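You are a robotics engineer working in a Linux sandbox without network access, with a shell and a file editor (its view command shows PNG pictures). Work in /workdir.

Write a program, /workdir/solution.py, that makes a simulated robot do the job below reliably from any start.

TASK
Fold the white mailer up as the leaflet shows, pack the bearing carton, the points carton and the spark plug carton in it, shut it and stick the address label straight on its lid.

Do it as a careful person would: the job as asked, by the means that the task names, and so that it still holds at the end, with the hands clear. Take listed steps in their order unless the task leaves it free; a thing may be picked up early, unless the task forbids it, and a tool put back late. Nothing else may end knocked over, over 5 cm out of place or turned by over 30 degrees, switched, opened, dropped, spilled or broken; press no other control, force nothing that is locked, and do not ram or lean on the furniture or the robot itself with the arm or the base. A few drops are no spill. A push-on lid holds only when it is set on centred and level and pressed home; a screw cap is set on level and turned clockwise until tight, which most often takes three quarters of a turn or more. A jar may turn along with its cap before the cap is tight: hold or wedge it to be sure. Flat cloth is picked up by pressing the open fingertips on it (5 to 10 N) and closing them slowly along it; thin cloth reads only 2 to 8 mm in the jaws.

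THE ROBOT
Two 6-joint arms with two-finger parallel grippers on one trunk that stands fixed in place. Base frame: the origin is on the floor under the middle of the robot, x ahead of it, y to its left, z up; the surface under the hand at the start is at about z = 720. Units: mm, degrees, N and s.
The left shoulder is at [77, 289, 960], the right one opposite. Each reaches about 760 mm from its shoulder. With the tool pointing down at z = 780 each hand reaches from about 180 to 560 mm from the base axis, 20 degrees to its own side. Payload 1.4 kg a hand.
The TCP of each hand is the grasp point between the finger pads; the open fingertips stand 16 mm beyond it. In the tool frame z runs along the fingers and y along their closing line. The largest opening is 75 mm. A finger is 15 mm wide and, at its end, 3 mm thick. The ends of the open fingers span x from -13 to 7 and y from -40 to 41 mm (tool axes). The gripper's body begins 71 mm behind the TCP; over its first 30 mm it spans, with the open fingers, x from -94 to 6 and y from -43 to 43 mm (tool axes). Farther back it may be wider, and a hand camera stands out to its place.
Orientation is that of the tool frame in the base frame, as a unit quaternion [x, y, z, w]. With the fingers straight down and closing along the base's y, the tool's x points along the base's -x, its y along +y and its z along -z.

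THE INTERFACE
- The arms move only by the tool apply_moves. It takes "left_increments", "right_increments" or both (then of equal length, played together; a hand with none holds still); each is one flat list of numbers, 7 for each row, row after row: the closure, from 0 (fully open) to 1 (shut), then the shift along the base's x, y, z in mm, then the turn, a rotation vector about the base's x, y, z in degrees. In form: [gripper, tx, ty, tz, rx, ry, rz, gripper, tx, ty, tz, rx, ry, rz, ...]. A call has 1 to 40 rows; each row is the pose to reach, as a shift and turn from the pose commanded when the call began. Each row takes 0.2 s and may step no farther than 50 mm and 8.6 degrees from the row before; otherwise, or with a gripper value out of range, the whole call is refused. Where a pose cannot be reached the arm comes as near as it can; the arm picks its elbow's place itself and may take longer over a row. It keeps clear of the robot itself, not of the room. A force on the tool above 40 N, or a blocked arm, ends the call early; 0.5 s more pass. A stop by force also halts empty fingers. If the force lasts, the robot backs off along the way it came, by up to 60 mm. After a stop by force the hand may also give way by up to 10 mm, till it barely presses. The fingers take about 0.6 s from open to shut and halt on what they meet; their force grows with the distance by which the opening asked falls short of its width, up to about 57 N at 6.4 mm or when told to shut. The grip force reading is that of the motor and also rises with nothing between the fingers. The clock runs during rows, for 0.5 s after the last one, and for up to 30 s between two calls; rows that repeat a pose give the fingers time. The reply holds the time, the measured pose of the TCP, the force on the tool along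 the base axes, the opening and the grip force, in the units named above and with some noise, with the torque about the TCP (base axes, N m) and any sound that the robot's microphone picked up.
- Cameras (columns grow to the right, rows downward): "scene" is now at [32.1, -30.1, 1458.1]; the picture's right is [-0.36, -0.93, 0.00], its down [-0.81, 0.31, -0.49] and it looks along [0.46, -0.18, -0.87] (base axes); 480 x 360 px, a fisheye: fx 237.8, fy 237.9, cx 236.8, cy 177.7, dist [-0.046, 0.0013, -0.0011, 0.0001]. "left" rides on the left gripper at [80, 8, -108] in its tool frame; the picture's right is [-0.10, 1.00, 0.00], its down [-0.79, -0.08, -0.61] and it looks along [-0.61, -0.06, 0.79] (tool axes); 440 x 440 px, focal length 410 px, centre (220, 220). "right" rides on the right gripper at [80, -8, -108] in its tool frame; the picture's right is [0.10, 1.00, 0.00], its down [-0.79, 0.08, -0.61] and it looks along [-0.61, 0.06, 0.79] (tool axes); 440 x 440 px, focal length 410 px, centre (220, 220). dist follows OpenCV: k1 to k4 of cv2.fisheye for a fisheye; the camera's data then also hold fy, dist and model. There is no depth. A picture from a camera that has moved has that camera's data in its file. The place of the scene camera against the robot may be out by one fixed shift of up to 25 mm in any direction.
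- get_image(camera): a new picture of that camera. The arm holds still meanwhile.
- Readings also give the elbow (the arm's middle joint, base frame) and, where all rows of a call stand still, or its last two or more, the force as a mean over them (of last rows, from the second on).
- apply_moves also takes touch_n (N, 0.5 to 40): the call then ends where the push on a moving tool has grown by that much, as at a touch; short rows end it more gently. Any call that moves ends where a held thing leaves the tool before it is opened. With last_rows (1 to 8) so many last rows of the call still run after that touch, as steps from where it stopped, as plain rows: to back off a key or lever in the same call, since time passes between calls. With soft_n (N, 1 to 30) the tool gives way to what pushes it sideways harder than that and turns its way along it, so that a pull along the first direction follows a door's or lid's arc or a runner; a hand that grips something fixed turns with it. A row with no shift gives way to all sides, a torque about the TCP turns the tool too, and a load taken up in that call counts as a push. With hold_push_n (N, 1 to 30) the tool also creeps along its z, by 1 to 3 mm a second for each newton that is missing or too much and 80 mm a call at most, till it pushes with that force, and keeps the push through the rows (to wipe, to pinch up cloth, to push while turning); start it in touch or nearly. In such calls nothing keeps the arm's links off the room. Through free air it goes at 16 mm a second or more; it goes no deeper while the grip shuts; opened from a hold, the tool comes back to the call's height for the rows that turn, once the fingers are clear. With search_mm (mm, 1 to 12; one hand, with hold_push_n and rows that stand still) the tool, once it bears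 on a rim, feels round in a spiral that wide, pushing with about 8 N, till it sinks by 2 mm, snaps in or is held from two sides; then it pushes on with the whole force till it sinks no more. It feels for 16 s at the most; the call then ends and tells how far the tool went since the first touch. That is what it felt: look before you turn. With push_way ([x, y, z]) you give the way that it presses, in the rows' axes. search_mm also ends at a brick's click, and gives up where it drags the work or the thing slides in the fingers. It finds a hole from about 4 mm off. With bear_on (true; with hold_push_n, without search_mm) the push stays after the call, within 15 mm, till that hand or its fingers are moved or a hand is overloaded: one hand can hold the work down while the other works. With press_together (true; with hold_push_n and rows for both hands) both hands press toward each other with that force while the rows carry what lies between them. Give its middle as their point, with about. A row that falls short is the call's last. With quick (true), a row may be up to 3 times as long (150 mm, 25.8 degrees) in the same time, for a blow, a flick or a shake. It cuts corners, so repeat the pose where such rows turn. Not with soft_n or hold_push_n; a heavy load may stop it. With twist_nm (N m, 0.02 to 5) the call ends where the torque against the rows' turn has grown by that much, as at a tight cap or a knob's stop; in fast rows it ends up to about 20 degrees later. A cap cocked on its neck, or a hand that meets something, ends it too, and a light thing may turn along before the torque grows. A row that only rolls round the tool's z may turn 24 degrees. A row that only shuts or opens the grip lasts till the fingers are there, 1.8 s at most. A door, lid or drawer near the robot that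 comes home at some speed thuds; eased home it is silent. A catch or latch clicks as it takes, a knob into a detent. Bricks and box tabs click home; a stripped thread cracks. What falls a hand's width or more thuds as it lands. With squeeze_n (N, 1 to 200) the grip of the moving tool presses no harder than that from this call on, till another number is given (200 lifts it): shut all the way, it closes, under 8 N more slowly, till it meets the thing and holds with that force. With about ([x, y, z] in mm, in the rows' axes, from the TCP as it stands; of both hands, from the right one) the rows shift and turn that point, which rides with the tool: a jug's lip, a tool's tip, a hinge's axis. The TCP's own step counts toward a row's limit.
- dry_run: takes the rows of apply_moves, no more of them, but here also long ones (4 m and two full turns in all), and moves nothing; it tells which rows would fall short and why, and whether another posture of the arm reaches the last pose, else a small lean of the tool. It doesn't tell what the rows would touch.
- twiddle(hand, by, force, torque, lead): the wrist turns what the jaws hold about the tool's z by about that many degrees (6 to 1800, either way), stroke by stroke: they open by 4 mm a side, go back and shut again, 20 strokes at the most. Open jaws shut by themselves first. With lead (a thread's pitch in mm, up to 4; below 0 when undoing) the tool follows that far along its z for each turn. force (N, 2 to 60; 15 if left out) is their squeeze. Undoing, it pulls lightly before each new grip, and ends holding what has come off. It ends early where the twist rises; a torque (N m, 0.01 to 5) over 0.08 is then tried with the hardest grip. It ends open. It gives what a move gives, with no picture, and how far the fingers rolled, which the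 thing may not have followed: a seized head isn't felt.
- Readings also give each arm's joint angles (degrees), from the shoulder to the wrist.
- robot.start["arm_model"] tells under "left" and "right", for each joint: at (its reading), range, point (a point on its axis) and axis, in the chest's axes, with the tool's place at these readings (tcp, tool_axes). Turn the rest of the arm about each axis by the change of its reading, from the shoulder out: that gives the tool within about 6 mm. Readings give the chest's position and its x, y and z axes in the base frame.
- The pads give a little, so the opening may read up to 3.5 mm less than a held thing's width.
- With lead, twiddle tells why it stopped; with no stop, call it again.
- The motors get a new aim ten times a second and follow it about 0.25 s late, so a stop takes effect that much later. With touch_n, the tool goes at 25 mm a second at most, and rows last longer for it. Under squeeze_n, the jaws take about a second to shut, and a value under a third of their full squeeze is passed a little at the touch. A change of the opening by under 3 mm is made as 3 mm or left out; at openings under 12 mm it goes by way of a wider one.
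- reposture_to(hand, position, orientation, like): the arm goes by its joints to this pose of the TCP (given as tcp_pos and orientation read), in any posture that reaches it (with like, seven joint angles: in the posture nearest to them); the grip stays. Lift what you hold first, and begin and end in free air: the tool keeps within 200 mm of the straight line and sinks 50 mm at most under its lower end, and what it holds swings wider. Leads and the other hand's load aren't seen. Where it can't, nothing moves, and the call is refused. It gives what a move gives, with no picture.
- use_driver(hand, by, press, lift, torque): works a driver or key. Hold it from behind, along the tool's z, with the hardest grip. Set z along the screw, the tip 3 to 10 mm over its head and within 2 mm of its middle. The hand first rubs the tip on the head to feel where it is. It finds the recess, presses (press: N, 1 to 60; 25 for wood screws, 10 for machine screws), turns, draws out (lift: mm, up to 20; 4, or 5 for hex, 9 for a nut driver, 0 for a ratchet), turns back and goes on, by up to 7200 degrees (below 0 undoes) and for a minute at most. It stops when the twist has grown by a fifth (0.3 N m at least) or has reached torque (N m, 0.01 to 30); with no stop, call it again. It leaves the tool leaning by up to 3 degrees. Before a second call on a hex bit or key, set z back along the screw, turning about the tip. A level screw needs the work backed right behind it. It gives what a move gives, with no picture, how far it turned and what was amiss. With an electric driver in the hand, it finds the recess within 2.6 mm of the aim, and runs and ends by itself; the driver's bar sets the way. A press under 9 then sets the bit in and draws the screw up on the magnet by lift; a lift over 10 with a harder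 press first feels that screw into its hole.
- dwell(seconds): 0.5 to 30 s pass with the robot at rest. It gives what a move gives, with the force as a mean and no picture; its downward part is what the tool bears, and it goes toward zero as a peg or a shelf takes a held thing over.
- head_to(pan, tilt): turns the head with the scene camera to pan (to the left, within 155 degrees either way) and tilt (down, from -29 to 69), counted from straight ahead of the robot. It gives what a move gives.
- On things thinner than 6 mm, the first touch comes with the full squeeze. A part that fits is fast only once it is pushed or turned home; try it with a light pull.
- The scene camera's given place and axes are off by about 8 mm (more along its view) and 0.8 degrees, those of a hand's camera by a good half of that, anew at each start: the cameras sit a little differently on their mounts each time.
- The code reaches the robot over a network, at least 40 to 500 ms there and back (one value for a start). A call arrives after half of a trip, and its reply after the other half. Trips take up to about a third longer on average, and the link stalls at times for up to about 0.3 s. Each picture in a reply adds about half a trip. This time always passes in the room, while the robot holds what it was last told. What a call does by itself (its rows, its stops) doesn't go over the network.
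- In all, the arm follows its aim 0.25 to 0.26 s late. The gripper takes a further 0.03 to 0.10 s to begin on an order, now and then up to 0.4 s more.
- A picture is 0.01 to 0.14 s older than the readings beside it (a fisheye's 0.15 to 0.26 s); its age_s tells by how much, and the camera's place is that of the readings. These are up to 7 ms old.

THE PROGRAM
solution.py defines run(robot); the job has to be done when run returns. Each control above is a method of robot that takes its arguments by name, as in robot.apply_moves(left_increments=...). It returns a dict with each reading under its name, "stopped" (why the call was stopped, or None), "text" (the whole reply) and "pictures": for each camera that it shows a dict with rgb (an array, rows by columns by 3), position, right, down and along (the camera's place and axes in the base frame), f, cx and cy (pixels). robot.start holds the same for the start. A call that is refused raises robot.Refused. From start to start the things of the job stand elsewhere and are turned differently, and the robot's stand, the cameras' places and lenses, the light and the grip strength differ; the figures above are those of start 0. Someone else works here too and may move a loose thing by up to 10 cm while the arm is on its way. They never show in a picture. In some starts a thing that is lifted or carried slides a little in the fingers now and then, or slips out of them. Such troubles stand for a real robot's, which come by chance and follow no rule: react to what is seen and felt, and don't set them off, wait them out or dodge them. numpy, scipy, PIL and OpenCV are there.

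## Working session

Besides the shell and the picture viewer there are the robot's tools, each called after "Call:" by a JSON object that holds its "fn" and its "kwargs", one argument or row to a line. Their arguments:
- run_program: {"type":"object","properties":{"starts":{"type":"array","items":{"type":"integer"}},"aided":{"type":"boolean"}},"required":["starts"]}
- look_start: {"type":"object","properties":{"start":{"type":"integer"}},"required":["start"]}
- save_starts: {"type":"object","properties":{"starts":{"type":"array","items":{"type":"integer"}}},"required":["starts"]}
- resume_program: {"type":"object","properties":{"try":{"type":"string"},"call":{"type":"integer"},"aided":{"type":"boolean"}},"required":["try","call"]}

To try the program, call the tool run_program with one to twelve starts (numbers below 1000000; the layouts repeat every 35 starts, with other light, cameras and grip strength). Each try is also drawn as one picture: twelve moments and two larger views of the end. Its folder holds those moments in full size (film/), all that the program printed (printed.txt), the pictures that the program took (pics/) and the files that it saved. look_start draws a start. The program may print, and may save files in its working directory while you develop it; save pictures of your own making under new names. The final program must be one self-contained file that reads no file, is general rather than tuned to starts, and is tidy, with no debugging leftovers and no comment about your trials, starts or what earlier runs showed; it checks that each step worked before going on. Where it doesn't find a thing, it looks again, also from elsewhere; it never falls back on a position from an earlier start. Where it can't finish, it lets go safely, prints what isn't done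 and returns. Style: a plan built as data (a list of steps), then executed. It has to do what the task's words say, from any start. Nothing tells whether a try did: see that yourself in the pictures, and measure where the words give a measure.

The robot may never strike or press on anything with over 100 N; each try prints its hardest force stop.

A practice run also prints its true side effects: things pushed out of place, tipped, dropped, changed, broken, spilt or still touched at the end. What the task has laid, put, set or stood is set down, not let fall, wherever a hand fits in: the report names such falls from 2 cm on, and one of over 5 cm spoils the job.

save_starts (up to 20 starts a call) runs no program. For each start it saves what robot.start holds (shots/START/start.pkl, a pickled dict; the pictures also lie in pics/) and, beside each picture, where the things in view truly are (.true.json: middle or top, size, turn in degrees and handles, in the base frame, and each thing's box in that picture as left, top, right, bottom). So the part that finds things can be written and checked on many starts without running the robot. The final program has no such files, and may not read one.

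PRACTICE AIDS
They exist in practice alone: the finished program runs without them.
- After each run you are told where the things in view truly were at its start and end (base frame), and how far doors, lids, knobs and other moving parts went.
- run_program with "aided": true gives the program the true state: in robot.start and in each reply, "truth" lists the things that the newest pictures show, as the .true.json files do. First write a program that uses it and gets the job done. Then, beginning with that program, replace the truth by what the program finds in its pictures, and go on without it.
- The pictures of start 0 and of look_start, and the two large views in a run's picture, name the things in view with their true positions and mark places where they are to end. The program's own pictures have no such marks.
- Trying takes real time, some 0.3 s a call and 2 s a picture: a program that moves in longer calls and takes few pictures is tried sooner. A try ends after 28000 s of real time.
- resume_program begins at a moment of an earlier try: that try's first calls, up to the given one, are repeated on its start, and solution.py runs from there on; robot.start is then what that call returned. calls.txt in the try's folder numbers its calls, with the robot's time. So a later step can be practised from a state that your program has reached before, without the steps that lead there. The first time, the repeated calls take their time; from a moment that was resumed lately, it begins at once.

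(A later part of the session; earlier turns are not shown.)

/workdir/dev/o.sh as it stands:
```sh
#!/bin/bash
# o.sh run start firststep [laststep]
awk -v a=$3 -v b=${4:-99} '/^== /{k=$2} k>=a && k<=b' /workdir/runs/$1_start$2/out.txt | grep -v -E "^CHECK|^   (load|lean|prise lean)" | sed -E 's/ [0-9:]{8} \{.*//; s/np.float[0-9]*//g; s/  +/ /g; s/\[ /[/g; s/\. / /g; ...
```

Call:
{"fn": "run_program", "kwargs": {
  "starts": [46,58,50,52,62,45,61,66,64,65,69,35],
  "aided": true
}}

```text
start 46: the program ran to its end; ended at 2908 s after 1626 calls; force stops 2, the hardest at 40 N; side effects: none; picture: runs/105_start46/film.png
truly, at the start (base frame, mm): white mailer middle [366.0, 42.0, 721.0], turned -64.0 degrees; bearing carton middle [428.0, 300.0, 729.0], turned 72.0 degrees; white mailer inside top [369.0, 44.0, 723.0], turned -64.0 degrees; points carton middle [315.0, -310.0, 730.0], turned 5.0 degrees; spark plug carton middle [335.0, 475.0, 732.0], turned -131.0 degrees; address label middle [400.0, -284.0, 795.0], turned -87.0 degrees; white mailer right front ear middle [339.0, -112.0, 721.0], turned to -0.0 degrees (shut 90.0, open 0.0); white mailer left wall top middle [293.0, 193.0, 721.0], turned to 0.0 degrees (shut 90.0, open 0.0); white mailer left inner wall middle [278.0, 223.0, 721.0], turned to 0.0 degrees (shut 90.0, open 0.0); white mailer left outer wall middle [308.0, 163.0, 721.0], turned to 0.0 degrees (shut 90.0, open 0.0); white mailer left back ear middle [392.0, 196.0, 721.0], turned to 0.0 degrees (shut 90.0, open 0.0); white mailer front wall middle [283.0, 2.0, 721.0], turned to 0.0 degrees (shut 90.0, open 0.0); white mailer right outer wall middle [424.0, -79.0, 721.0], turned to 0.0 degrees (shut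 90.0, open 0.0); white mailer right wall top middle [439.0, -109.0, 721.0], turned to 0.0 degrees (shut 90.0, open 0.0); white mailer left front ear middle [229.0, 117.0, 721.0], turned to -0.0 degrees (shut 90.0, open 0.0); white mailer right inner wall middle [453.0, -139.0, 721.0], turned to 0.0 degrees (shut 90.0, open 0.0)
truly, at the end (base frame, mm): address label middle [439.0, -29.0, 782.0], turned -92.0 degrees; label feeder middle [438.0, -282.0, 757.0], turned -87.0 degrees
truly, parts that move: white mailer right front ear turns from 90 (shut) to 0 (open) degrees: -0 at the start, -70.5 to 172 on the way, 89.8 at the end; white mailer left wall top turns from 90 (shut) to 0 (open) degrees: 0 at the start, -0.3 to 99.1 on the way, 82.5 at the end; white mailer left inner wall turns from 90 (shut) to 0 (open) degrees: 0 at the start, 0 to 110.5 on the way, 96.8 at the end; white mailer left outer wall turns from 90 (shut) to 0 (open) degrees: 0 at the start, -0.1 to 90.7 on the way, 89.6 at the end; white mailer left back ear turns from 90 (shut) to 0 (open) degrees: 0 at the start, -33 to 163.5 on the way, 89.6 at the end; white mailer front wall turns from 90 (shut) to 0 (open) degrees: 0 at the start, 0 to 158.5 on the way, 89.4 at the end; white mailer right outer wall turns from 90 (shut) to 0 (open) degrees: 0 at the start, 0 to 90.8 on the way, 89.7 at the end; white mailer right wall top turns from 90 (shut) to 0 (open) degrees: 0 at the start, -0.3 to 80.6 on the way, 77.7 at the end
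Trouble as I tried to lift the front wall's edge: the edge slipped from the finger.
The mailer is done

start 58: the program ran to its end; ended at 2753 s after 1656 calls; force stops 0; side effects: none; picture: runs/105_start58/film.png
truly, at the start (base frame, mm): white mailer middle [394.0, 14.0, 721.0], turned -75.0 degrees; bearing carton middle [459.0, 245.0, 729.0], turned 159.0 degrees; white mailer inside top [398.0, 15.0, 723.0], turned -75.0 degrees; points carton middle [249.0, -391.0, 730.0], turned 151.0 degrees; spark plug carton middle [448.0, 362.0, 732.0], turned -12.0 degrees; address label middle [352.0, -346.0, 795.0], turned -59.0 degrees; white mailer right front ear middle [340.0, -133.0, 721.0], turned to -0.0 degrees (shut 90.0, open 0.0); white mailer right wall top middle [438.0, -148.0, 721.0], turned to 0.0 degrees (shut 90.0, open 0.0); white mailer right outer wall middle [429.0, -115.0, 721.0], turned to 0.0 degrees (shut 90.0, open 0.0); white mailer right inner wall middle [447.0, -180.0, 721.0], turned to 0.0 degrees (shut 90.0, open 0.0); label feeder middle [385.0, -326.0, 757.0], turned -59.0 degrees; white mailer left front ear middle [273.0, 113.0, 721.0], turned to -0.0 degrees (shut 90.0, open 0.0); white mailer left wall top middle [349.0, 176.0, 721.0], turned to 0.0 degrees (shut 90.0, open 0.0); white mailer left outer wall middle [358.0, 144.0, 721.0], turned to 0.0 degrees (shut 90.0, open 0.0); white mailer left inner wall middle [341.0, 208.0, 721.0], turned to 0.0 degrees (shut 90.0, open 0.0); white mailer front wall middle [305.0, -10.0, 721.0], turned to 0.0 degrees (shut 90.0, open 0.0)
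truly, at the end (base frame, mm): address label middle [436.0, -4.0, 782.0], turned -87.0 degrees; label feeder middle [385.0, -326.0, 757.0], turned -59.0 degrees
truly, parts that move: white mailer right front ear turns from 90 (shut) to 0 (open) degrees: -0 at the start, -71.2 to 166.1 on the way, 89.6 at the end; white mailer right wall top turns from 90 (shut) to 0 (open) degrees: 0 at the start, -0.3 to 98.4 on the way, 86 at the end; white mailer right outer wall turns from 90 (shut) to 0 (open) degrees: 0 at the start, 0 to 90.7 on the way, 89.6 at the end; white mailer right inner wall turns from 90 (shut) to 0 (open) degrees: 0 at the start, 0 to 110.5 on the way, 93.3 at the end; white mailer left front ear turns from 90 (shut) to 0 (open) degrees: -0 at the start, -71.2 to 161.9 on the way, 89.5 at the end; white mailer left wall top turns from 90 (shut) to 0 (open) degrees: 0 at the start, -0.2 to 98.6 on the way, 90 at the end; white mailer left outer wall turns from 90 (shut) to 0 (open) degrees: 0 at the start, 0 to 90.6 on the way, 89.6 at the end; white mailer left inner wall turns from 90 (shut) to 0 (open) degrees: 0 at the start, 0 to 110.5 on the way, 89.4 at the end
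Trouble as I tried to roll the left wall over: a move was cut short: stopped in row 3 (left hand): the arm was blocked; the commanded pose is now the measured one.
The mailer is done

start 50: the program ran to its end; ended at 2494 s after 1552 calls; force stops 0; side effects: none; picture: runs/105_start50/film.png
truly, at the start (base frame, mm): white mailer middle [412.0, 12.0, 721.0], turned -93.0 degrees; bearing carton middle [687.0, 134.0, 729.0], turned 5.0 degrees; white mailer inside top [416.0, 12.0, 723.0], turned -93.0 degrees; points carton middle [349.0, -274.0, 730.0], turned 176.0 degrees; spark plug carton middle [585.0, 192.0, 732.0], turned 161.0 degrees; address label middle [531.0, -385.0, 795.0], turned -126.0 degrees; white mailer right front ear middle [315.0, -110.0, 721.0], turned to -0.0 degrees (shut 90.0, open 0.0); white mailer right wall top middle [403.0, -156.0, 721.0], turned to 0.0 degrees (shut 90.0, open 0.0); white mailer right outer wall middle [405.0, -122.0, 721.0], turned to 0.0 degrees (shut 90.0, open 0.0); white mailer right inner wall middle [401.0, -189.0, 721.0], turned to 0.0 degrees (shut 90.0, open 0.0); white mailer front wall middle [321.0, 17.0, 721.0], turned to 0.0 degrees (shut 90.0, open 0.0); white mailer right back ear middle [496.0, -120.0, 721.0], turned to 0.0 degrees (shut 90.0, open 0.0); white mailer left inner wall middle [423.0, 213.0, 721.0], turned to 0.0 degrees (shut 90.0, open 0.0); white mailer back wall middle [504.0, 7.0, 721.0], turned to -0.0 degrees (shut 90.0, open 0.0); white mailer left wall top middle [422.0, 179.0, 721.0], turned to 0.0 degrees (shut 90.0, open 0.0); white mailer left front ear middle [329.0, 144.0, 721.0], turned to -0.0 degrees (shut 90.0, open 0.0)
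truly, at the end (base frame, mm): address label middle [447.0, -21.0, 782.0], turned -89.0 degrees; label feeder middle [561.0, -408.0, 757.0], turned -126.0 degrees
truly, parts that move: white mailer right front ear turns from 90 (shut) to 0 (open) degrees: -0 at the start, -72 to 169.2 on the way, 89.6 at the end; white mailer right wall top turns from 90 (shut) to 0 (open) degrees: 0 at the start, -0.2 to 84.2 on the way, 79.6 at the end; white mailer right outer wall turns from 90 (shut) to 0 (open) degrees: 0 at the start, -0.1 to 90.7 on the way, 89.6 at the end; white mailer right inner wall turns from 90 (shut) to 0 (open) degrees: 0 at the start, 0 to 111.4 on the way, 99.6 at the end; white mailer front wall turns from 90 (shut) to 0 (open) degrees: 0 at the start, 0 to 159 on the way, 89.4 at the end; white mailer right back ear turns from 90 (shut) to 0 (open) degrees: 0 at the start, -41.1 to 167 on the way, 89.6 at the end; white mailer left inner wall turns from 90 (shut) to 0 (open) degrees: 0 at the start, 0 to 110.4 on the way, 90.5 at the end; white mailer back wall turns from 90 (shut) to 0 (open) degrees: -0 at the start, -0.9 to 151.2 on the way, 90.7 at the end
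The mailer is done

start 52: the program ran to its end; ended at 705 s after 358 calls; force stops 1, the hardest at 40 N; side effects: pk mailer on the floor; picture: runs/105_start52/film.png
truly, at the start (base frame, mm): white mailer middle [461.0, 112.0, 721.0], turned -112.0 degrees; bearing carton middle [676.0, 241.0, 729.0], turned 115.0 degrees; white mailer inside top [465.0, 111.0, 723.0], turned -112.0 degrees; points carton middle [573.0, -191.0, 730.0], turned 141.0 degrees; spark plug carton middle [625.0, 394.0, 732.0], turned 44.0 degrees; address label middle [649.0, -233.0, 795.0], turned -92.0 degrees; white mailer front wall middle [376.0, 147.0, 721.0], turned to 0.0 degrees (shut 90.0, open 0.0); white mailer left front ear middle [424.0, 264.0, 721.0], turned to -0.0 degrees (shut 90.0, open 0.0); white mailer left outer wall middle [511.0, 237.0, 721.0], turned to 0.0 degrees (shut 90.0, open 0.0); white mailer right front ear middle [329.0, 28.0, 721.0], turned to -0.0 degrees (shut 90.0, open 0.0); white mailer left wall top middle [523.0, 268.0, 721.0], turned to 0.0 degrees (shut 90.0, open 0.0); white mailer left inner wall middle [535.0, 299.0, 721.0], turned to 0.0 degrees (shut 90.0, open 0.0); white mailer right outer wall middle [411.0, -12.0, 721.0], turned to 0.0 degrees (shut 90.0, open 0.0); white mailer back wall middle [546.0, 78.0, 721.0], turned to -0.0 degrees (shut 90.0, open 0.0); white mailer left back ear middle [592.0, 197.0, 721.0], turned to 0.0 degrees (shut 90.0, open 0.0); white mailer right wall top middle [398.0, -43.0, 721.0], turned to 0.0 degrees (shut 90.0, open 0.0)
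truly, at the end (base frame, mm): white mailer middle [436.0, 165.0, 2.0], turned -107.0 degrees; bearing carton middle [676.0, 241.0, 729.0], turned 115.0 degrees; white mailer inside top [440.0, 163.0, 3.0], turned -107.0 degrees; points carton middle [422.0, -377.0, 730.0], turned 89.0 degrees; spark plug carton middle [625.0, 394.0, 732.0], turned 44.0 degrees; address label middle [649.0, -233.0, 795.0], turned -92.0 degrees
truly, parts that move: white mailer front wall turns from 90 (shut) to 0 (open) degrees: 0 at the start, -4.2 to 1.7 on the way, -4.2 at the end; white mailer left front ear turns from 90 (shut) to 0 (open) degrees: -0 at the start, -0 to 0.7 on the way, 0.7 at the end; white mailer left outer wall turns from 90 (shut) to 0 (open) degrees: 0 at the start, 0 to 0.1 on the way, 0 at the end; white mailer right front ear turns from 90 (shut) to 0 (open) degrees: -0 at the start, -0 to 0.3 on the way, 0.3 at the end; white mailer left wall top turns from 90 (shut) to 0 (open) degrees: 0 at the start, -0.6 to 1.4 on the way, -0.6 at the end; white mailer left inner wall turns from 90 (shut) to 0 (open) degrees: 0 at the start, 0 to 41 on the way, 18.6 at the end; white mailer right outer wall turns from 90 (shut) to 0 (open) degrees: 0 at the start, -0.1 to 0.1 on the way, 0.1 at the end; white mailer back wall turns from 90 (shut) to 0 (open) degrees: -0 at the start, -1 to -0 on the way, -1 at the end
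Trouble as I tried to lift the front wall's edge: the edge slipped from the finger.
Trouble as I tried to lift the front wall's edge: the mailer isn't seen as it should be.
Trouble as I tried to lift the front wall's edge: the mailer isn't seen as it should be.
Trouble as I tried to lift the front wall's edge: the mailer isn't seen as it should be.
Trouble as I tried to lift the front wall's edge: the mailer isn't seen as it should be.
GAVE UP lift the front wall's edge

start 62: the program ran to its end; ended at 3595 s after 1713 calls; force stops 1, the hardest at 40 N; side effects: none; picture: runs/105_start62/film.png
truly, at the start (base frame, mm): white mailer middle [459.0, 107.0, 721.0], turned -164.0 degrees; bearing carton middle [529.0, 338.0, 729.0], turned -27.0 degrees; white mailer inside top [460.0, 104.0, 723.0], turned -164.0 degrees; points carton middle [340.0, -329.0, 730.0], turned -49.0 degrees; spark plug carton middle [720.0, 284.0, 732.0], turned 49.0 degrees; address label middle [447.0, -333.0, 795.0], turned -115.0 degrees; white mailer right front ear middle [312.0, 160.0, 721.0], turned to -0.0 degrees (shut 90.0, open 0.0); white mailer front wall middle [434.0, 196.0, 721.0], turned to 0.0 degrees (shut 90.0, open 0.0); white mailer right outer wall middle [330.0, 71.0, 721.0], turned to -0.0 degrees (shut 90.0, open 0.0); white mailer right wall top middle [297.0, 62.0, 721.0], turned to -0.0 degrees (shut 90.0, open 0.0); white mailer right inner wall middle [265.0, 53.0, 721.0], turned to -0.0 degrees (shut 90.0, open 0.0); white mailer right back ear middle [361.0, -15.0, 721.0], turned to 0.0 degrees (shut 90.0, open 0.0); white mailer back wall middle [484.0, 19.0, 721.0], turned to -0.0 degrees (shut 90.0, open 0.0);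 white mailer left front ear middle [557.0, 229.0, 721.0], turned to -0.0 degrees (shut 90.0, open 0.0); white mailer left outer wall middle [588.0, 144.0, 721.0], turned to 0.0 degrees (shut 90.0, open 0.0); white mailer right lid wing middle [399.0, -101.0, 721.0], turned to 0.0 degrees (shut 90.0, open 0.0)
truly, at the end (base frame, mm): address label middle [440.0, -8.0, 782.0], turned -91.0 degrees; label feeder middle [482.0, -349.0, 757.0], turned -115.0 degrees
truly, parts that move: white mailer right front ear turns from 90 (shut) to 0 (open) degrees: -0 at the start, -71.5 to 168.2 on the way, 89.5 at the end; white mailer front wall turns from 90 (shut) to 0 (open) degrees: 0 at the start, 0 to 158.8 on the way, 89.4 at the end; white mailer right outer wall turns from 90 (shut) to 0 (open) degrees: -0 at the start, -0.1 to 90.7 on the way, 89.5 at the end; white mailer right wall top turns from 90 (shut) to 0 (open) degrees: -0 at the start, -0.3 to 98.5 on the way, 89 at the end; white mailer right inner wall turns from 90 (shut) to 0 (open) degrees: -0 at the start, -0 to 110.1 on the way, 90.3 at the end; white mailer right back ear turns from 90 (shut) to 0 (open) degrees: 0 at the start, -40.9 to 169.8 on the way, 89.6 at the end; white mailer back wall turns from 90 (shut) to 0 (open) degrees: -0 at the start, -1.1 to 151.1 on the way, 90.9 at the end; white mailer left front ear turns from 90 (shut) to 0 (open) degrees: -0 at the start, -71.5 to 163.4 on the way, 89.5 at the end
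The mailer is done

start 45: the program ran to its end; ended at 1491 s after 732 calls; force stops 1, the hardest at 40 N; side effects: none; picture: runs/105_start45/film.png
truly, at the start (base frame, mm): white mailer middle [393.0, 84.0, 721.0], turned -98.0 degrees; bearing carton middle [230.0, 126.0, 729.0], turned 79.0 degrees; white mailer inside top [397.0, 84.0, 723.0], turned -98.0 degrees; points carton middle [468.0, -229.0, 730.0], turned 122.0 degrees; spark plug carton middle [269.0, 331.0, 732.0], turned -75.0 degrees; address label middle [367.0, -410.0, 795.0], turned -101.0 degrees; white mailer right inner wall middle [366.0, -115.0, 721.0], turned to 0.0 degrees (shut 90.0, open 0.0); white mailer left outer wall middle [410.0, 217.0, 721.0], turned to 0.0 degrees (shut 90.0, open 0.0); white mailer left front ear middle [319.0, 222.0, 721.0], turned to -0.0 degrees (shut 90.0, open 0.0); white mailer front wall middle [302.0, 96.0, 721.0], turned to 0.0 degrees (shut 90.0, open 0.0); white mailer right wall top middle [370.0, -82.0, 721.0], turned to 0.0 degrees (shut 90.0, open 0.0); white mailer left wall top middle [415.0, 251.0, 721.0], turned to 0.0 degrees (shut 90.0, open 0.0); white mailer right outer wall middle [375.0, -49.0, 721.0], turned to 0.0 degrees (shut 90.0, open 0.0); white mailer left back ear middle [499.0, 199.0, 721.0], turned to 0.0 degrees (shut 90.0, open 0.0); white mailer left inner wall middle [419.0, 284.0, 721.0], turned to 0.0 degrees (shut 90.0, open 0.0); white mailer back wall middle [484.0, 72.0, 721.0], turned to -0.0 degrees (shut 90.0, open 0.0)
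truly, at the end (base frame, mm): white mailer middle [408.0, 14.0, 722.0], turned -93.0 degrees; bearing carton middle [410.0, 400.0, 729.0], turned 20.0 degrees; white mailer inside top [412.0, 14.0, 723.0], turned -93.0 degrees; points carton middle [542.0, -321.0, 730.0], turned 90.0 degrees; spark plug carton middle [347.0, 478.0, 732.0], turned 40.0 degrees; address label middle [367.0, -410.0, 795.0], turned -101.0 degrees; label feeder middle [404.0, -417.0, 757.0], turned -101.0 degrees; white mailer left inner wall middle [419.0, 213.0, 732.0], turned to 20.2 degrees (shut 90.0, open 0.0); white mailer right inner wall middle [398.0, -185.0, 732.0], turned to 20.1 degrees (shut 90.0, open 0.0); white mailer left front ear middle [336.0, 139.0, 751.0], turned to -39.1 degrees (shut 90.0, open 0.0); white mailer left wall top middle [417.0, 182.0, 722.0], turned to -0.2 degrees (shut 90.0, open 0.0); white mailer right wall top middle [400.0, -154.0, 722.0], turned to -0.4 degrees (shut 90.0, open 0.0)
truly, parts that move: white mailer right inner wall turns from 90 (shut) to 0 (open) degrees: 0 at the start, 0 to 41.8 on the way, 20.1 at the end; white mailer left outer wall turns from 90 (shut) to 0 (open) degrees: 0 at the start, 0 to 1.3 on the way, 0 at the end; white mailer left front ear turns from 90 (shut) to 0 (open) degrees: -0 at the start, -69.9 to 0.1 on the way, -39.1 at the end; white mailer front wall turns from 90 (shut) to 0 (open) degrees: 0 at the start, 0 to 158.3 on the way, 90.2 at the end; white mailer right wall top turns from 90 (shut) to 0 (open) degrees: 0 at the start, -0.5 to 0.9 on the way, -0.4 at the end; white mailer left wall top turns from 90 (shut) to 0 (open) degrees: 0 at the start, -0.2 to 0.4 on the way, -0.2 at the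 end; white mailer right outer wall turns from 90 (shut) to 0 (open) degrees: 0 at the start, 0 to 1.1 on the way, 0.1 at the end; white mailer left back ear turns from 90 (shut) to 0 (open) degrees: 0 at the start, 0 to 0.2 on the way, 0.2 at the end
Trouble as I tried to lift the front wall's edge: the edge slipped from the finger.
Trouble as I tried to lift the front wall's edge: the edge slipped from the finger.
Trouble as I tried to lift the left wing's edge: the edge slipped from the finger.
Trouble as I tried to lift the left wing's edge: the edge slipped from the finger.
Trouble as I tried to lift the left wing's edge: the edge slipped from the finger.
Trouble as I tried to lift the left wing's edge: the edge slipped from the finger.
Trouble as I tried to lift the left wing's edge: the edge slipped from the finger.
GAVE UP lift the left wing's edge

start 61: the program ran to its end; ended at 3248 s after 1864 calls; force stops 0; side effects: none; picture: runs/105_start61/film.png
truly, at the start (base frame, mm): white mailer middle [377.0, -30.0, 721.0], turned -96.0 degrees; bearing carton middle [580.0, 225.0, 729.0], turned 2.0 degrees; white mailer inside top [381.0, -31.0, 723.0], turned -96.0 degrees; points carton middle [427.0, -455.0, 730.0], turned -11.0 degrees; spark plug carton middle [397.0, 281.0, 732.0], turned -27.0 degrees; address label middle [411.0, -348.0, 795.0], turned -74.0 degrees; white mailer left front ear middle [301.0, 106.0, 721.0], turned to -0.0 degrees (shut 90.0, open 0.0); white mailer front wall middle [286.0, -20.0, 721.0], turned to 0.0 degrees (shut 90.0, open 0.0); white mailer right front ear middle [272.0, -147.0, 721.0], turned to -0.0 degrees (shut 90.0, open 0.0); white mailer left outer wall middle [392.0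, 103.0, 721.0], turned to 0.0 degrees (shut 90.0, open 0.0); white mailer right wall top middle [358.0, -197.0, 721.0], turned to 0.0 degrees (shut 90.0, open 0.0); white mailer right outer wall middle [362.0, -164.0, 721.0], turned to 0.0 degrees (shut 90.0, open 0.0); white mailer right inner wall middle [354.0, -230.0, 721.0], turned to 0.0 degrees (shut 90.0, open 0.0); white mailer left wall top middle [396.0, 136.0, 721.0], turned to 0.0 degrees (shut 90.0, open 0.0); white mailer left inner wall middle [399.0, 169.0, 721.0], turned to 0.0 degrees (shut 90.0, open 0.0); white mailer right back ear middle [453.0, -167.0, 721.0], turned to 0.0 degrees (shut 90.0, open 0.0)
truly, at the end (base frame, mm): address label middle [496.0, 1.0, 782.0], turned -79.0 degrees; label feeder middle [448.0, -337.0, 757.0], turned -74.0 degrees
truly, parts that move: white mailer left front ear turns from 90 (shut) to 0 (open) degrees: -0 at the start, -62 to 161.9 on the way, 89.6 at the end; white mailer front wall turns from 90 (shut) to 0 (open) degrees: 0 at the start, 0 to 155.9 on the way, 89.6 at the end; white mailer right front ear turns from 90 (shut) to 0 (open) degrees: -0 at the start, -62 to 166.5 on the way, 89.5 at the end; white mailer left outer wall turns from 90 (shut) to 0 (open) degrees: 0 at the start, 0 to 90.7 on the way, 89.7 at the end; white mailer right wall top turns from 90 (shut) to 0 (open) degrees: 0 at the start, -1 to 97.9 on the way, 90.1 at the end; white mailer right outer wall turns from 90 (shut) to 0 (open) degrees: 0 at the start, 0 to 90.7 on the way, 89.6 at the end; white mailer right inner wall turns from 90 (shut) to 0 (open) degrees: 0 at the start, 0 to 110.4 on the way, 89.2 at the end; white mailer left wall top turns from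 90 (shut) to 0 (open) degrees: 0 at the start, -0.2 to 80.7 on the way, 75.7 at the end
Trouble as I tried to lay the mailer ready: the bearing carton isn't in the fingers.
Trouble as I tried to pack the spark plug carton: the spark plug carton isn't in the fingers.
Trouble as I tried to pack the spark plug carton: the spark plug carton isn't in the fingers.
The mailer is done

start 66: the program ran to its end; ended at 2553 s after 1573 calls; force stops 0; side effects: none; picture: runs/105_start66/film.png
truly, at the start (base frame, mm): white mailer middle [380.0, -12.0, 721.0], turned -66.0 degrees; bearing carton middle [583.0, 279.0, 729.0], turned 85.0 degrees; white mailer inside top [383.0, -11.0, 723.0], turned -66.0 degrees; points carton middle [574.0, -242.0, 730.0], turned 54.0 degrees; spark plug carton middle [424.0, 270.0, 732.0], turned -91.0 degrees; address label middle [446.0, -386.0, 795.0], turned -100.0 degrees; white mailer right front ear middle [348.0, -165.0, 721.0], turned to -0.0 degrees (shut 90.0, open 0.0); white mailer front wall middle [296.0, -49.0, 721.0], turned to 0.0 degrees (shut 90.0, open 0.0); white mailer right outer wall middle [433.0, -135.0, 721.0], turned to 0.0 degrees (shut 90.0, open 0.0); white mailer right wall top middle [447.0, -166.0, 721.0], turned to 0.0 degrees (shut 90.0, open 0.0); white mailer right inner wall middle [460.0, -197.0, 721.0], turned to 0.0 degrees (shut 90.0, open 0.0); white mailer left front ear middle [246.0, 68.0, 721.0], turned to -0.0 degrees (shut 90.0, open 0.0); white mailer right back ear middle [514.0, -93.0, 721.0], turned to 0.0 degrees (shut 90.0, open 0.0); white mailer back wall middle [464.0, 25.0, 721.0], turned to -0.0 degrees (shut 90.0, open 0.0); white mailer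 left outer wall middle [326.0, 110.0, 721.0], turned to 0.0 degrees (shut 90.0, open 0.0); white mailer left wall top middle [313.0, 141.0, 721.0], turned to 0.0 degrees (shut 90.0, open 0.0)
truly, at the end (base frame, mm): address label middle [432.0, -8.0, 782.0], turned -86.0 degrees; label feeder middle [483.0, -392.0, 757.0], turned -100.0 degrees
truly, parts that move: white mailer right front ear turns from 90 (shut) to 0 (open) degrees: -0 at the start, -74.1 to 172 on the way, 89.5 at the end; white mailer front wall turns from 90 (shut) to 0 (open) degrees: 0 at the start, 0 to 159.7 on the way, 89.4 at the end; white mailer right outer wall turns from 90 (shut) to 0 (open) degrees: 0 at the start, -0.1 to 90.8 on the way, 89.5 at the end; white mailer right wall top turns from 90 (shut) to 0 (open) degrees: 0 at the start, -0.3 to 98.3 on the way, 89.1 at the end; white mailer right inner wall turns from 90 (shut) to 0 (open) degrees: 0 at the start, 0 to 110.4 on the way, 90.2 at the end; white mailer left front ear turns from 90 (shut) to 0 (open) degrees: -0 at the start, -74.1 to 162.5 on the way, 89.5 at the end; white mailer right back ear turns from 90 (shut) to 0 (open) degrees: 0 at the start, -45.2 to 163 on the way, 89.6 at the end; white mailer back wall turns from 90 (shut) to 0 (open) degrees: -0 at the start, -0 to 152.3 on the way, 90.8 at the end
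The mailer is done

start 64: the program ran to its end; ended at 2600 s after 1600 calls; force stops 2, the hardest at 40 N; side effects: none; picture: runs/105_start64/film.png
truly, at the start (base frame, mm): white mailer middle [427.0, -8.0, 721.0], turned -148.0 degrees; bearing carton middle [474.0, 259.0, 729.0], turned 61.0 degrees; white mailer inside top [429.0, -12.0, 723.0], turned -148.0 degrees; points carton middle [348.0, -418.0, 730.0], turned -6.0 degrees; spark plug carton middle [472.0, 390.0, 732.0], turned -166.0 degrees; address label middle [463.0, -402.0, 795.0], turned -63.0 degrees; white mailer front wall middle [377.0, 69.0, 721.0], turned to 0.0 degrees (shut 90.0, open 0.0); white mailer left front ear middle [486.0, 136.0, 721.0], turned to -0.0 degrees (shut 90.0, open 0.0); white mailer right wall top middle [285.0, -98.0, 721.0], turned to 0.0 degrees (shut 90.0, open 0.0); white mailer right inner wall middle [257.0, -116.0, 721.0], turned to 0.0 degrees (shut 90.0, open 0.0); white mailer right outer wall middle [313.0, -80.0, 721.0], turned to 0.0 degrees (shut 90.0, open 0.0); white mailer right back ear middle [368.0, -153.0, 721.0], turned to 0.0 degrees (shut 90.0, open 0.0); white mailer left outer wall middle [540.0, 63.0, 721.0], turned to 0.0 degrees (shut 90.0, open 0.0); white mailer left wall top middle [568.0, 81.0, 721.0], turned to 0.0 degrees (shut 90.0, open 0.0); white mailer right front ear middle [270.0, 0.0, 721.0], turned to -0.0 degrees (shut 90.0, open 0.0); white mailer left inner wall middle [597.0, 99.0, 721.0], turned to 0.0 degrees (shut 90.0, open 0.0)
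truly, at the end (base frame, mm): address label middle [440.0, -14.0, 782.0], turned -86.0 degrees; label feeder middle [496.0, -385.0, 757.0], turned -63.0 degrees
truly, parts that move: white mailer front wall turns from 90 (shut) to 0 (open) degrees: 0 at the start, 0 to 159.1 on the way, 89.4 at the end; white mailer left front ear turns from 90 (shut) to 0 (open) degrees: -0 at the start, -72.4 to 163.2 on the way, 89.5 at the end; white mailer right wall top turns from 90 (shut) to 0 (open) degrees: 0 at the start, -0.3 to 98.2 on the way, 89.6 at the end; white mailer right inner wall turns from 90 (shut) to 0 (open) degrees: 0 at the start, 0 to 110.3 on the way, 89.8 at the end; white mailer right outer wall turns from 90 (shut) to 0 (open) degrees: 0 at the start, -0.1 to 90.7 on the way, 89.5 at the end; white mailer right back ear turns from 90 (shut) to 0 (open) degrees: 0 at the start, -35.8 to 163.6 on the way, 89.6 at the end; white mailer left outer wall turns from 90 (shut) to 0 (open) degrees: 0 at the start, -0.1 to 90.6 on the way, 89.6 at the end; white mailer left wall top turns from 90 (shut) to 0 (open) degrees: 0 at the start, -0.3 to 98.4 on the way, 87.5 at the end
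The mailer is done

start 65: the program ran to its end; ended at 2562 s after 1518 calls; force stops 0; side effects: none; picture: runs/105_start65/film.png
truly, at the start (base frame, mm): white mailer middle [392.0, -21.0, 721.0], turned -117.0 degrees; bearing carton middle [399.0, 387.0, 729.0], turned 108.0 degrees; white mailer inside top [395.0, -23.0, 723.0], turned -117.0 degrees; points carton middle [357.0, -433.0, 730.0], turned -108.0 degrees; spark plug carton middle [271.0, 161.0, 732.0], turned -115.0 degrees; address label middle [513.0, -354.0, 795.0], turned -115.0 degrees; white mailer front wall middle [310.0, 20.0, 721.0], turned to 0.0 degrees (shut 90.0, open 0.0); white mailer left front ear middle [367.0, 134.0, 721.0], turned to -0.0 degrees (shut 90.0, open 0.0); white mailer left outer wall middle [451.0, 99.0, 721.0], turned to 0.0 degrees (shut 90.0, open 0.0); white mailer left wall top middle [467.0, 129.0, 721.0], turned to 0.0 degrees (shut 90.0, open 0.0); white mailer right front ear middle [254.0, -94.0, 721.0], turned to -0.0 degrees (shut 90.0, open 0.0); white mailer left inner wall middle [481.0, 159.0, 721.0], turned to 0.0 degrees (shut 90.0, open 0.0); white mailer back wall middle [474.0, -62.0, 721.0], turned to -0.0 degrees (shut 90.0, open 0.0); white mailer right inner wall middle [302.0, -201.0, 721.0], turned to 0.0 degrees (shut 90.0, open 0.0); white mailer left back ear middle [530.0, 53.0, 721.0], turned to 0.0 degrees (shut 90.0, open 0.0); white mailer right wall top middle [317.0, -171.0, 721.0], turned to 0.0 degrees (shut 90.0, open 0.0)
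truly, at the end (base frame, mm): address label middle [448.0, -13.0, 782.0], turned -89.0 degrees; label feeder middle [548.0, -370.0, 757.0], turned -115.0 degrees
truly, parts that move: white mailer front wall turns from 90 (shut) to 0 (open) degrees: 0 at the start, 0 to 156 on the way, 89.4 at the end; white mailer left front ear turns from 90 (shut) to 0 (open) degrees: -0 at the start, -62.4 to 162 on the way, 89.5 at the end; white mailer left outer wall turns from 90 (shut) to 0 (open) degrees: 0 at the start, -0.2 to 90.6 on the way, 89.6 at the end; white mailer left wall top turns from 90 (shut) to 0 (open) degrees: 0 at the start, -0.3 to 98.5 on the way, 80.6 at the end; white mailer right front ear turns from 90 (shut) to 0 (open) degrees: -0 at the start, -62.4 to 164.3 on the way, 89.5 at the end; white mailer left inner wall turns from 90 (shut) to 0 (open) degrees: 0 at the start, -0.1 to 110.8 on the way, 98.6 at the end; white mailer back wall turns from 90 (shut) to 0 (open) degrees: -0 at the start, -1.4 to 148.9 on the way, 90.8 at the end; white mailer right inner wall turns from 90 (shut) to 0 (open) degrees: 0 at the start, 0 to 110.4 on the way, 96.3 at the end
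The mailer is done

start 69: the program ran to its end; ended at 1472 s after 679 calls; force stops 0; side effects: none; picture: runs/105_start69/film.png
truly, at the start (base frame, mm): white mailer middle [459.0, -95.0, 721.0], turned -2.0 degrees; bearing carton middle [451.0, 394.0, 729.0], turned -117.0 degrees; white mailer inside top [459.0, -91.0, 723.0], turned -2.0 degrees; points carton middle [275.0, -342.0, 730.0], turned -4.0 degrees; spark plug carton middle [280.0, 291.0, 732.0], turned -53.0 degrees; white mailer left lid wing middle [350.0, 92.0, 721.0], turned to 0.0 degrees (shut 90.0, open 0.0); white mailer left back ear middle [334.0, -1.0, 721.0], turned to 0.0 degrees (shut 90.0, open 0.0); white mailer lid middle [464.0, 87.0, 721.0], turned to -0.0 degrees (shut 90.0, open 0.0); white mailer left front ear middle [329.0, -182.0, 721.0], turned to -0.0 degrees (shut 90.0, open 0.0); white mailer tuck flap middle [466.0, 174.0, 721.0], turned to -0.0 degrees (shut 90.0, open 0.0); white mailer left wall top middle [291.0, -90.0, 721.0], turned to 0.0 degrees (shut 90.0, open 0.0); white mailer left inner wall middle [258.0, -90.0, 721.0], turned to 0.0 degrees (shut 90.0, open 0.0); white mailer left outer wall middle [325.0, -91.0, 721.0], turned to 0.0 degrees (shut 90.0, open 0.0); white mailer back wall middle [462.0, -3.0, 721.0], turned to -0.0 degrees (shut 90.0, open 0.0); white mailer front wall middle [457.0, -187.0, 721.0], turned to 0.0 degrees (shut 90.0, open 0.0); white mailer right lid wing middle [579.0, 85.0, 721.0], turned to 0.0 degrees (shut 90.0, open 0.0)
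truly, at the end (base frame, mm): white mailer middle [387.0, -37.0, 722.0], turned -103.0 degrees; bearing carton middle [451.0, 394.0, 729.0], turned -117.0 degrees; white mailer inside top [390.0, -38.0, 723.0], turned -103.0 degrees; points carton middle [275.0, -342.0, 730.0], turned -4.0 degrees; spark plug carton middle [343.0, 361.0, 732.0], turned -39.0 degrees; address label middle [550.0, -326.0, 795.0], turned -59.0 degrees; white mailer right inner wall middle [341.0, -231.0, 732.0], turned to 19.8 degrees (shut 90.0, open 0.0); white mailer right wall top middle [348.0, -200.0, 722.0], turned to -0.3 degrees (shut 90.0, open 0.0); white mailer right front ear middle [278.0, -135.0, 748.0], turned to -40.9 degrees (shut 90.0, open 0.0); white mailer right outer wall middle [356.0, -167.0, 722.0], turned to 0.0 degrees (shut 90.0, open 0.0); white mailer right back ear middle [446.0, -182.0, 722.0], turned to 0.1 degrees (shut 90.0, open 0.0); label feeder middle [583.0, -306.0, 757.0], turned -59.0 degrees; white mailer left inner wall middle [432.0, 157.0, 732.0], turned to 20.1 degrees (shut 90.0, open 0.0)
truly, parts that move: white mailer left lid wing turns from 90 (shut) to 0 (open) degrees: 0 at the start, 0 to 1.5 on the way, 0 at the end; white mailer left back ear turns from 90 (shut) to 0 (open) degrees: 0 at the start, 0 to 0.1 on the way, 0 at the end; white mailer lid turns from 90 (shut) to 0 (open) degrees: -0 at the start, -0 to 0.3 on the way, 0 at the end; white mailer left front ear turns from 90 (shut) to 0 (open) degrees: -0 at the start, -72.6 to -0 on the way, -40.9 at the end; white mailer tuck flap turns from 90 (shut) to 0 (open) degrees: -0 at the start, -0 to 0.1 on the way, 0.1 at the end; white mailer left wall top turns from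 90 (shut) to 0 (open) degrees: 0 at the start, -0.2 to 5.3 on the way, -0.2 at the end; white mailer left inner wall turns from 90 (shut) to 0 (open) degrees: 0 at the start, -0.1 to 41.5 on the way, 20.1 at the end; white mailer left outer wall turns from 90 (shut) to 0 (open) degrees: 0 at the start, -0.1 to 1.4 on the way, 0 at the end
Trouble as I tried to lift the left wing's edge: the edge slipped from the finger.
Trouble as I tried to lift the left wing's edge: the edge slipped from the finger.
Trouble as I tried to lift the left wing's edge: the edge slipped from the finger.
Trouble as I tried to lift the left wing's edge: the edge slipped from the finger.
Trouble as I tried to lift the left wing's edge: the edge slipped from the finger.
GAVE UP lift the left wing's edge

start 35: the program ran to its end; ended at 3437 s after 1768 calls; force stops 0; side effects: none; picture: runs/105_start35/film.png
truly, at the start (base frame, mm): white mailer middle [450.0, -81.0, 721.0], turned 85.0 degrees; bearing carton middle [496.0, 320.0, 729.0], turned 100.0 degrees; white mailer inside top [446.0, -81.0, 723.0], turned 85.0 degrees; points carton middle [330.0, -422.0, 730.0], turned -4.0 degrees; spark plug carton middle [368.0, 302.0, 732.0], turned -171.0 degrees; address label middle [611.0, -418.0, 795.0], turned -78.0 degrees; white mailer left lid wing middle [256.0, -179.0, 721.0], turned to 0.0 degrees (shut 90.0, open 0.0); white mailer left back ear middle [348.0, -200.0, 721.0], turned to 0.0 degrees (shut 90.0, open 0.0); white mailer lid middle [268.0, -65.0, 721.0], turned to -0.0 degrees (shut 90.0, open 0.0); white mailer back wall middle [358.0, -73.0, 721.0], turned to -0.0 degrees (shut 90.0, open 0.0); white mailer tuck flap middle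 [181.0, -57.0, 721.0], turned to -0.0 degrees (shut 90.0, open 0.0); white mailer left outer wall middle [437.0, -215.0, 721.0], turned to 0.0 degrees (shut 90.0, open 0.0); white mailer left wall top middle [434.0, -249.0, 721.0], turned to 0.0 degrees (shut 90.0, open 0.0); white mailer left inner wall middle [431.0, -282.0, 721.0], turned to 0.0 degrees (shut 90.0, open 0.0); white mailer right lid wing middle [277.0, 50.0, 721.0], turned to 0.0 degrees (shut 90.0, open 0.0); white mailer right back ear middle [371.0, 54.0, 721.0], turned to 0.0 degrees (shut 90.0, open 0.0)
truly, at the end (base frame, mm): address label middle [440.0, -7.0, 782.0], turned -88.0 degrees
truly, parts that move: white mailer left lid wing turns from 90 (shut) to 0 (open) degrees: 0 at the start, -12.8 to 172 on the way, 103.2 at the end; white mailer left back ear turns from 90 (shut) to 0 (open) degrees: 0 at the start, -34.3 to 164.6 on the way, 89.5 at the end; white mailer lid turns from 90 (shut) to 0 (open) degrees: -0 at the start, -15.2 to 91.4 on the way, 91.4 at the end; white mailer back wall turns from 90 (shut) to 0 (open) degrees: -0 at the start, -0.6 to 92.2 on the way, 90.8 at the end; white mailer tuck flap turns from 90 (shut) to 0 (open) degrees: -0 at the start, -0 to 115.5 on the way, 88.2 at the end; white mailer left outer wall turns from 90 (shut) to 0 (open) degrees: 0 at the start, -0.1 to 90.7 on the way, 89.5 at the end; white mailer left wall top turns from 90 (shut) to 0 (open) degrees: 0 at the start, -0.3 to 98.3 on the way, 89.3 at the end; white mailer left inner wall turns from 90 (shut) to 0 (open) degrees: 0 at the start, 0 to 110.2 on the way, 90 at the end
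Trouble as I tried to lift the front wall's edge: the edge slipped from the finger.
Trouble as I tried to pack the points carton: the points carton isn't in the fingers.
Trouble as I tried to fold the tuck in: the tuck stands at 122 degrees.
The mailer is done
```

```bash
cd /workdir; W=190 dev/o.sh 105 52 2 5 | head -60; echo ------; W=190 dev/o.sh 105 45 7 7 | head -50; echo -----; W=190 dev/o.sh 105 69 7 7 | head -50
```

```text
== 2 lay the mailer ready
[70] at [446 122] -110.8 share 1.00 err [-15.3 9.5 1.2]
 aside points carton [562.9 -180 ] 51 -> [420 -360] 0 right 12 40
 close look [77] points carton (array([-2.7, 5.8, 0.7]), (1.2)) ((1.0), 0.71) hid 0.08
 gripped 11 39.0 12.2
 set down [-2.6 1.2 0.5]
[110] at [446 122] -110.8 share 0.99 err [-15.3 9.5 1.2]
[126] dragged l [-36.3 -15.7 2.7] F[-2.1 0.9 6.2] w0 g40 
[126] dragged r [207.7 125.9 1.3] F[-5.5 -3.7 6.5] w0 g42 
[131] at [416 53] -96.9 share 0.99 err [-13.7 8.6 1.1]
[144] dragged l [-111.8 32.9 2.2] F[-2.3 2.7 7 ] w0 g40 
[144] dragged r [164.8 90 4.1] F[-2.1 -3.3 8.6] w0 g41 
[149] at [414 29] -92.0 share 0.99 err [-13.5 8.2 1 ]
 cal left 6 [0.5 2.8 2.9 3.4 2.9 4.8 3.6 3.9 2.2 2.6 1.6 1 2 1.7 2.8 3.1 1 2.2 0.6 3.3 3.5 2.4 2.3 3.7 3.4 0.7 1.7]
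 cal right 7 [0.8 2.4 2.6 3.6 3 4.7 3.6 3.9 2.5 3.4 1.7 1.8 4 3.1 3.9 4.1 2.2 1.8 0.9 3.6 3.9 2.4 2.1 3.6 3.3 1.1 2.5 1.4 2 2.2 4.4 1.9 0.7 0.9]
 bearing carton [658 252] 34 [-18.2 10.9 9.2]
 points carton [418 -369] -1 [-4.3 7.7 0.1]
 spark plug carton [602 404] 51 [-23.4 9.5 6.5]
 address label [639 -220] -1 [-10.4 12.6 1.2]
[197] at [414 29] -92.0 share 0.99 err [-13.2 8.2 1 ]
== 3 lift the right wall's edge
[197] at [414 29] -92.0 share 0.99 err [-13.2 8.2 1 ]
[200] at [414 31] -92.1 share 1.00 err [-12.8 9.7 0.9]
 prise press 22.0 -20
[212] caught r [198.4 -1.6 3.4] F[1.8 -2.6 21.1] w64 g12 
[214] prised r [194.9 -3.7 22.8] F[0.7 -2.7 18.7] w55 g12 fW=0 RinW=41 RWtop=0 [427,19,722] -93
[221] at [414 29] -91.9 share 1.00 err [-12.8 9.7 1.1]
== 4 lift the left wall's edge
[224] at [414 29] -91.9 share 1.00 err [-12.8 9.8 1.1]
[227] at [414 29] -91.8 share 1.00 err [-12.8 9.5 1.2]
 prise press 22.0 -20
[237] caught l [-197.2 -6.6 -2.2] F[-0.4 0.6 16.5] w64 g13 
[239] prised l [-193.5 -6.5 18.2] F[-0.2 -0.3 15.3] w53 g11 fW=0 LinW=39 Llidwing=0 LWtop=1 [426,22,722] -93
[246] at [414 29] -91.9 share 0.99 err [-13.1 9.4 1.1]
== 5 lift the front wall's edge
[249] at [414 29] -91.9 share 0.99 err [-13.1 9.4 1.1]
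[252] at [414 29] -91.7 share 0.99 err [-13.3 8.8 1.3]
 prise press 29.0 0
[267] caught l [-48.9 -96 -3.3] F[2.5 -1.3 21.5] w47 g24 
 [268] STOP stopped in row 10 (left hand): the force on the tool passed its limit at 40 N (the readings are from after the stop); the commanded pose is now the measured one
 stop dev ('l', array([-1.1, 7.8, 3 , 1.9, -7.6, -1 ]), array([76., 14]), array([46., 42., 103., 33., 83., -46])) ('r', array([-0.1, 0.4, -0.1, 0.2, -0.5, -0.4]), array([2., 1]), array([-50.
 [270] heard: thud
 [270] TEXT heard: thud
[271] prised l [-61.1 -127.9 -36.6] F[-1 -6 4.5] w0 g44 [436,165,2] -107
Trouble as I tried to lift the front wall's edge: the edge slipped from the finger.
[280] trouble l [-368.1 -101.1 181.6] F[-0.5 1.8 -0 ] w75 | | [436, 165, 2] yaw -107 tilt 0
[292] at [504 99] -77.3 share 0.07 err [67.7 -65.9 29.7]
[292] at [504 99] -77.3 share 0.07 err [67.7 -65.9 29.7]
Trouble as I tried to lift the front wall's edge: the mailer isn't seen as it should be.
[296] trouble | | [436, 165, 2] yaw -107 tilt 0
[308] at [504 99] -77.2 share 0.06 err [68.2 -66 29.8]
[308] at [504 99] -77.2 share 0.06 err [68.2 -66 29.8]
Trouble as I tried to lift the front wall's edge: the mailer isn't seen as it should be.
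[312] trouble | | [436, 165, 2] yaw -107 tilt 0
[324] at [504 99] -77.1 share 0.07 err [68.3 -66.1 29.9]
[324] at [504 99] -77.1 share 0.07 err [68.3 -66.1 29.9]
Trouble as I tried to lift the front wall's edge: the mailer isn't seen as it should be.
[328] trouble | | [436, 165, 2] yaw -107 tilt 0
[340] at [504 99] -77.3 share 0.07 err [68 -65.7 29.7]
[340] at [504 99] -77.3 share 0.07 err [68 -65.7 29.7]
------
== 7 lift the left wing's edge
[505] at [411 26] -93.7 share 0.99 err [-8.1 -0.2 0.3]
[508] at [411 26] -93.8 share 0.98 err [-8.4 -0.1 0.2]
[531] at [402 20] -89.7 share 1.00 err [-7.5 0.4 0.3]
[534] at [402 20] -89.6 share 0.99 err [-7.7 0.4 0.4]
 prise press 16.2 -30
[549] caught l [-118 185.8 1.4] F[-0.9 -1.3 14.5] w50 g11 
[551] prised l [-107.8 187.7 4 ] F[-0.3 -0.7 8.8] w0 g0 fW=90 LinW=20 Llidwing=0 [411,23,722] -89
Trouble as I tried to lift the left wing's edge: the edge slipped from the finger.
[560] trouble l [-370.4 -68.7 190.1] F[-0 1.8 0.4] w67 | fW=90 LbE=0 LfE=-39 LinW=20 Llidwing=0 LoutW=0 LWtop=0 RinW=20 | [409, 20, 722] yaw -90 tilt 0
[572] at [402 20] -90.1 share 0.99 err [-7.1 0 -0.1]
[575] at [402 20] -90.1 share 0.99 err [-7.1 -0 -0.1]
 prise press 16.2 -30
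[589] caught l [-127.6 189.3 2.7] F[-0.6 -0.4 12.5] w0 g41 
[589] prised l [-127.6 189.3 2.7] F[-0.6 -0.4 12.5] w0 g41 LinW=20 Llidwing=0 LWtop=0 [410,21,722] -90
Trouble as I tried to lift the left wing's edge: the edge slipped from the finger.
[598] trouble l [-369.9 -72.2 190.5] F[-0.4 1.9 0.1] w67 | fW=90 LbE=0 LfE=-39 LinW=20 Llidwing=0 LoutW=0 RinW=20 RWtop=0 | [410, 17, 722] yaw -91 tilt 0
[610] at [403 17] -91.3 share 0.99 err [-7.5 0 -0.3]
[613] at [402 17] -91.3 share 0.99 err [-7.5 -0.1 -0.3]
 prise press 16.0 -30
[627] caught l [-123.3 186.3 2.6] F[-1.3 -1.9 13.9] w41 g10 
[629] prised l [-110 188 3.8] F[-0.2 0.2 8.3] w0 g3 LinW=20 Llidwing=0 [412,21,722] -90
Trouble as I tried to lift the left wing's edge: the edge slipped from the finger.
[638] trouble l [-368.2 -79.6 190.5] F[-0.4 1.7 0.3] w67 | fW=90 LbE=0 LfE=-39 LinW=20 Llidwing=0 LoutW=0 LWtop=0 RinW=20 RWtop=0 | [409, 17, 722] yaw -92 tilt 0
[650] at [401 17] -91.6 share 1.00 err [-8.1 -0.1 0.4]
[653] at [401 17] -91.6 share 0.99 err [-8.2 -0.2 0.4]
 prise press 16.0 -30
[668] caught l [-127.5 188.1 3 ] F[-1.1 -0.5 12.4] w0 g5 
[668] prised l [-127.5 188.1 3 ] F[-1.1 -0.5 12.4] w0 g5 LinW=20 Llidwing=0 LWtop=0 [409,18,722] -92
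Trouble as I tried to lift the left wing's edge: the edge slipped from the finger.
[677] trouble l [-368.4 -81.8 190.1] F[-0.3 1.5 -0.1] w67 | fW=90 LbE=0 LfE=-39 LinW=20 Llidwing=0 LoutW=0 LWtop=0 RinW=20 RWtop=0 | [409, 14, 722] yaw -93 tilt 0
[689] at [401 14] -92.6 share 0.99 err [-7.6 -0 0.4]
[692] at [401 14] -92.6 share 1.00 err [-7.6 -0 0.4]
 prise press 15.8 -30
[707] caught l [-120.3 187.8 2.2] F[-0.8 -0.4 14.9] w44 g10 
[709] prised l [-106.9 189.1 4.1] F[-0.5 -0.4 8.2] w1 g0 LinW=20 Llidwing=0 LWtop=0 [410,16,722] -92
Trouble as I tried to lift the left wing's edge: the edge slipped from the finger.
[718] trouble l [-367.2 -88.6 190.2] F[-0.4 1.7 -0 ] w67 | fW=90 LbE=0 LfE=-39 LinW=20 Llidwing=0 LoutW=0 LWtop=0 RinW=20 RWtop=0 | [408, 14, 722] yaw -93 tilt 0
GAVE UP lift the left wing's edge
[732] failed | LfE=-39 LinW=20 LWtop=0 RinW=20 RWtop=0 | [408, 14, 722] yaw -93 tilt 0
-----
== 7 lift the left wing's edge
[476] at [390 -39] -102.2 share 0.96 err [-7.2 -2.4 -0.2]
[479] at [390 -40] -102.2 share 0.96 err [-7.3 -2.5 -0.2]
 prise press 13.2 -38
[494] caught l [-123.3 190.6 5 ] F[-1.9 -2.3 12.5] w39 g10 
[496] prised l [-109.6 186.3 4.9] F[-0.8 -0.6 6.2] w0 g0 fW=82 LinW=20 Llidwing=0 [397,-34,722] -101
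Trouble as I tried to lift the left wing's edge: the edge slipped from the finger.
[505] trouble l [-349.4 -135.3 188.9] F[-0.3 1.6 0.1] w68 | fW=82 LbE=0 LfE=-41 LinW=20 LoutW=0 RfE=-41 RinW=20 RoutW=0 RWtop=0 | [392, -38, 722] yaw -103 tilt 0
[517] at [386 -41] -102.8 share 0.98 err [-6.5 -2.8 0.2]
[520] at [385 -41] -102.8 share 0.98 err [-6.7 -2.9 0.2]
 prise press 13.3 -38
[535] caught l [-130.8 191.2 5.1] F[-0.8 -0.8 10.7] w0 g2 
[535] prised l [-130.8 191.2 5.1] F[-0.8 -0.8 10.7] w0 g2 fW=82 LinW=20 Llidwing=0 [393,-38,722] -103
Trouble as I tried to lift the left wing's edge: the edge slipped from the finger.
[544] trouble l [-350.3 -134.7 190.7] F[-0.2 1.8 0.4] w67 | fW=82 LbE=0 LfE=-41 LinW=20 LoutW=0 RfE=-41 RinW=20 RoutW=0 RWtop=0 | [394, -36, 722] yaw -102 tilt 0
[556] at [387 -38] -102.4 share 0.97 err [-6.5 -2.4 -0.4]
[559] at [387 -39] -102.4 share 0.96 err [-6.6 -2.5 -0.4]
 prise press 13.3 -38
[574] caught l [-123.8 190.3 4.1] F[-1.6 -2.4 11.9] w40 g10 
[576] prised l [-111.9 187.2 5 ] F[-0.8 -0.1 6.2] w0 g0 LinW=20 Llidwing=0 [396,-33,722] -101
Trouble as I tried to lift the left wing's edge: the edge slipped from the finger.
[585] trouble l [-348.6 -136.1 191.7] F[-0.3 1.7 0.1] w67 | fW=82 LbE=0 LfE=-41 LinW=20 LoutW=0 RfE=-41 RinW=20 RoutW=0 RWtop=0 | [389, -38, 722] yaw -103 tilt 0
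[597] at [382 -40] -103.0 share 0.96 err [-6.7 -2.5 -0 ]
[600] at [382 -40] -103.0 share 0.95 err [-6.7 -2.5 0 ]
 prise press 13.3 -38
[615] caught l [-130.1 191.7 5.5] F[-1.7 -1.6 10.6] w0 g5 
[615] prised l [-130.1 191.7 5.5] F[-1.7 -1.6 10.6] w0 g5 LinW=20 Llidwing=0 [390,-38,722] -103
Trouble as I tried to lift the left wing's edge: the edge slipped from the finger.
[624] trouble l [-349.6 -131.8 189.8] F[-0.2 1.6 0.3] w67 | fW=82 LbE=0 LfE=-41 LinW=20 Llidwing=0 LoutW=0 RfE=-41 RinW=20 RoutW=0 RWtop=0 | [391, -36, 722] yaw -102 tilt 0
[636] at [384 -39] -102.5 share 0.97 err [-7.2 -2.5 -0.5]
[639] at [384 -39] -102.5 share 0.97 err [-7.2 -2.6 -0.5]
 prise press 13.4 -38
[654] caught l [-121.5 187.5 4.2] F[-1.2 -1.8 13.2] w42 g8 
[656] prised l [-109.7 186 5.1] F[-0.9 -0.5 6.3] w0 g3 LinW=20 Llidwing=0 [392,-32,722] -101
Trouble as I tried to lift the left wing's edge: the edge slipped from the finger.
[665] trouble l [-349.1 -132.6 189.8] F[-0.4 1.7 0.2] w67 | fW=82 LbE=0 LfE=-41 LinW=20 LoutW=0 LWtop=0 RfE=-41 RinW=20 RoutW=0 RWtop=0 | [387, -37, 722] yaw -103 tilt 0
GAVE UP lift the left wing's edge
[679] failed | LinW=20 RbE=0 RfE=-41 RinW=20 RoutW=0 RWtop=0 | [387, -37, 722] yaw -103 tilt 0
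```

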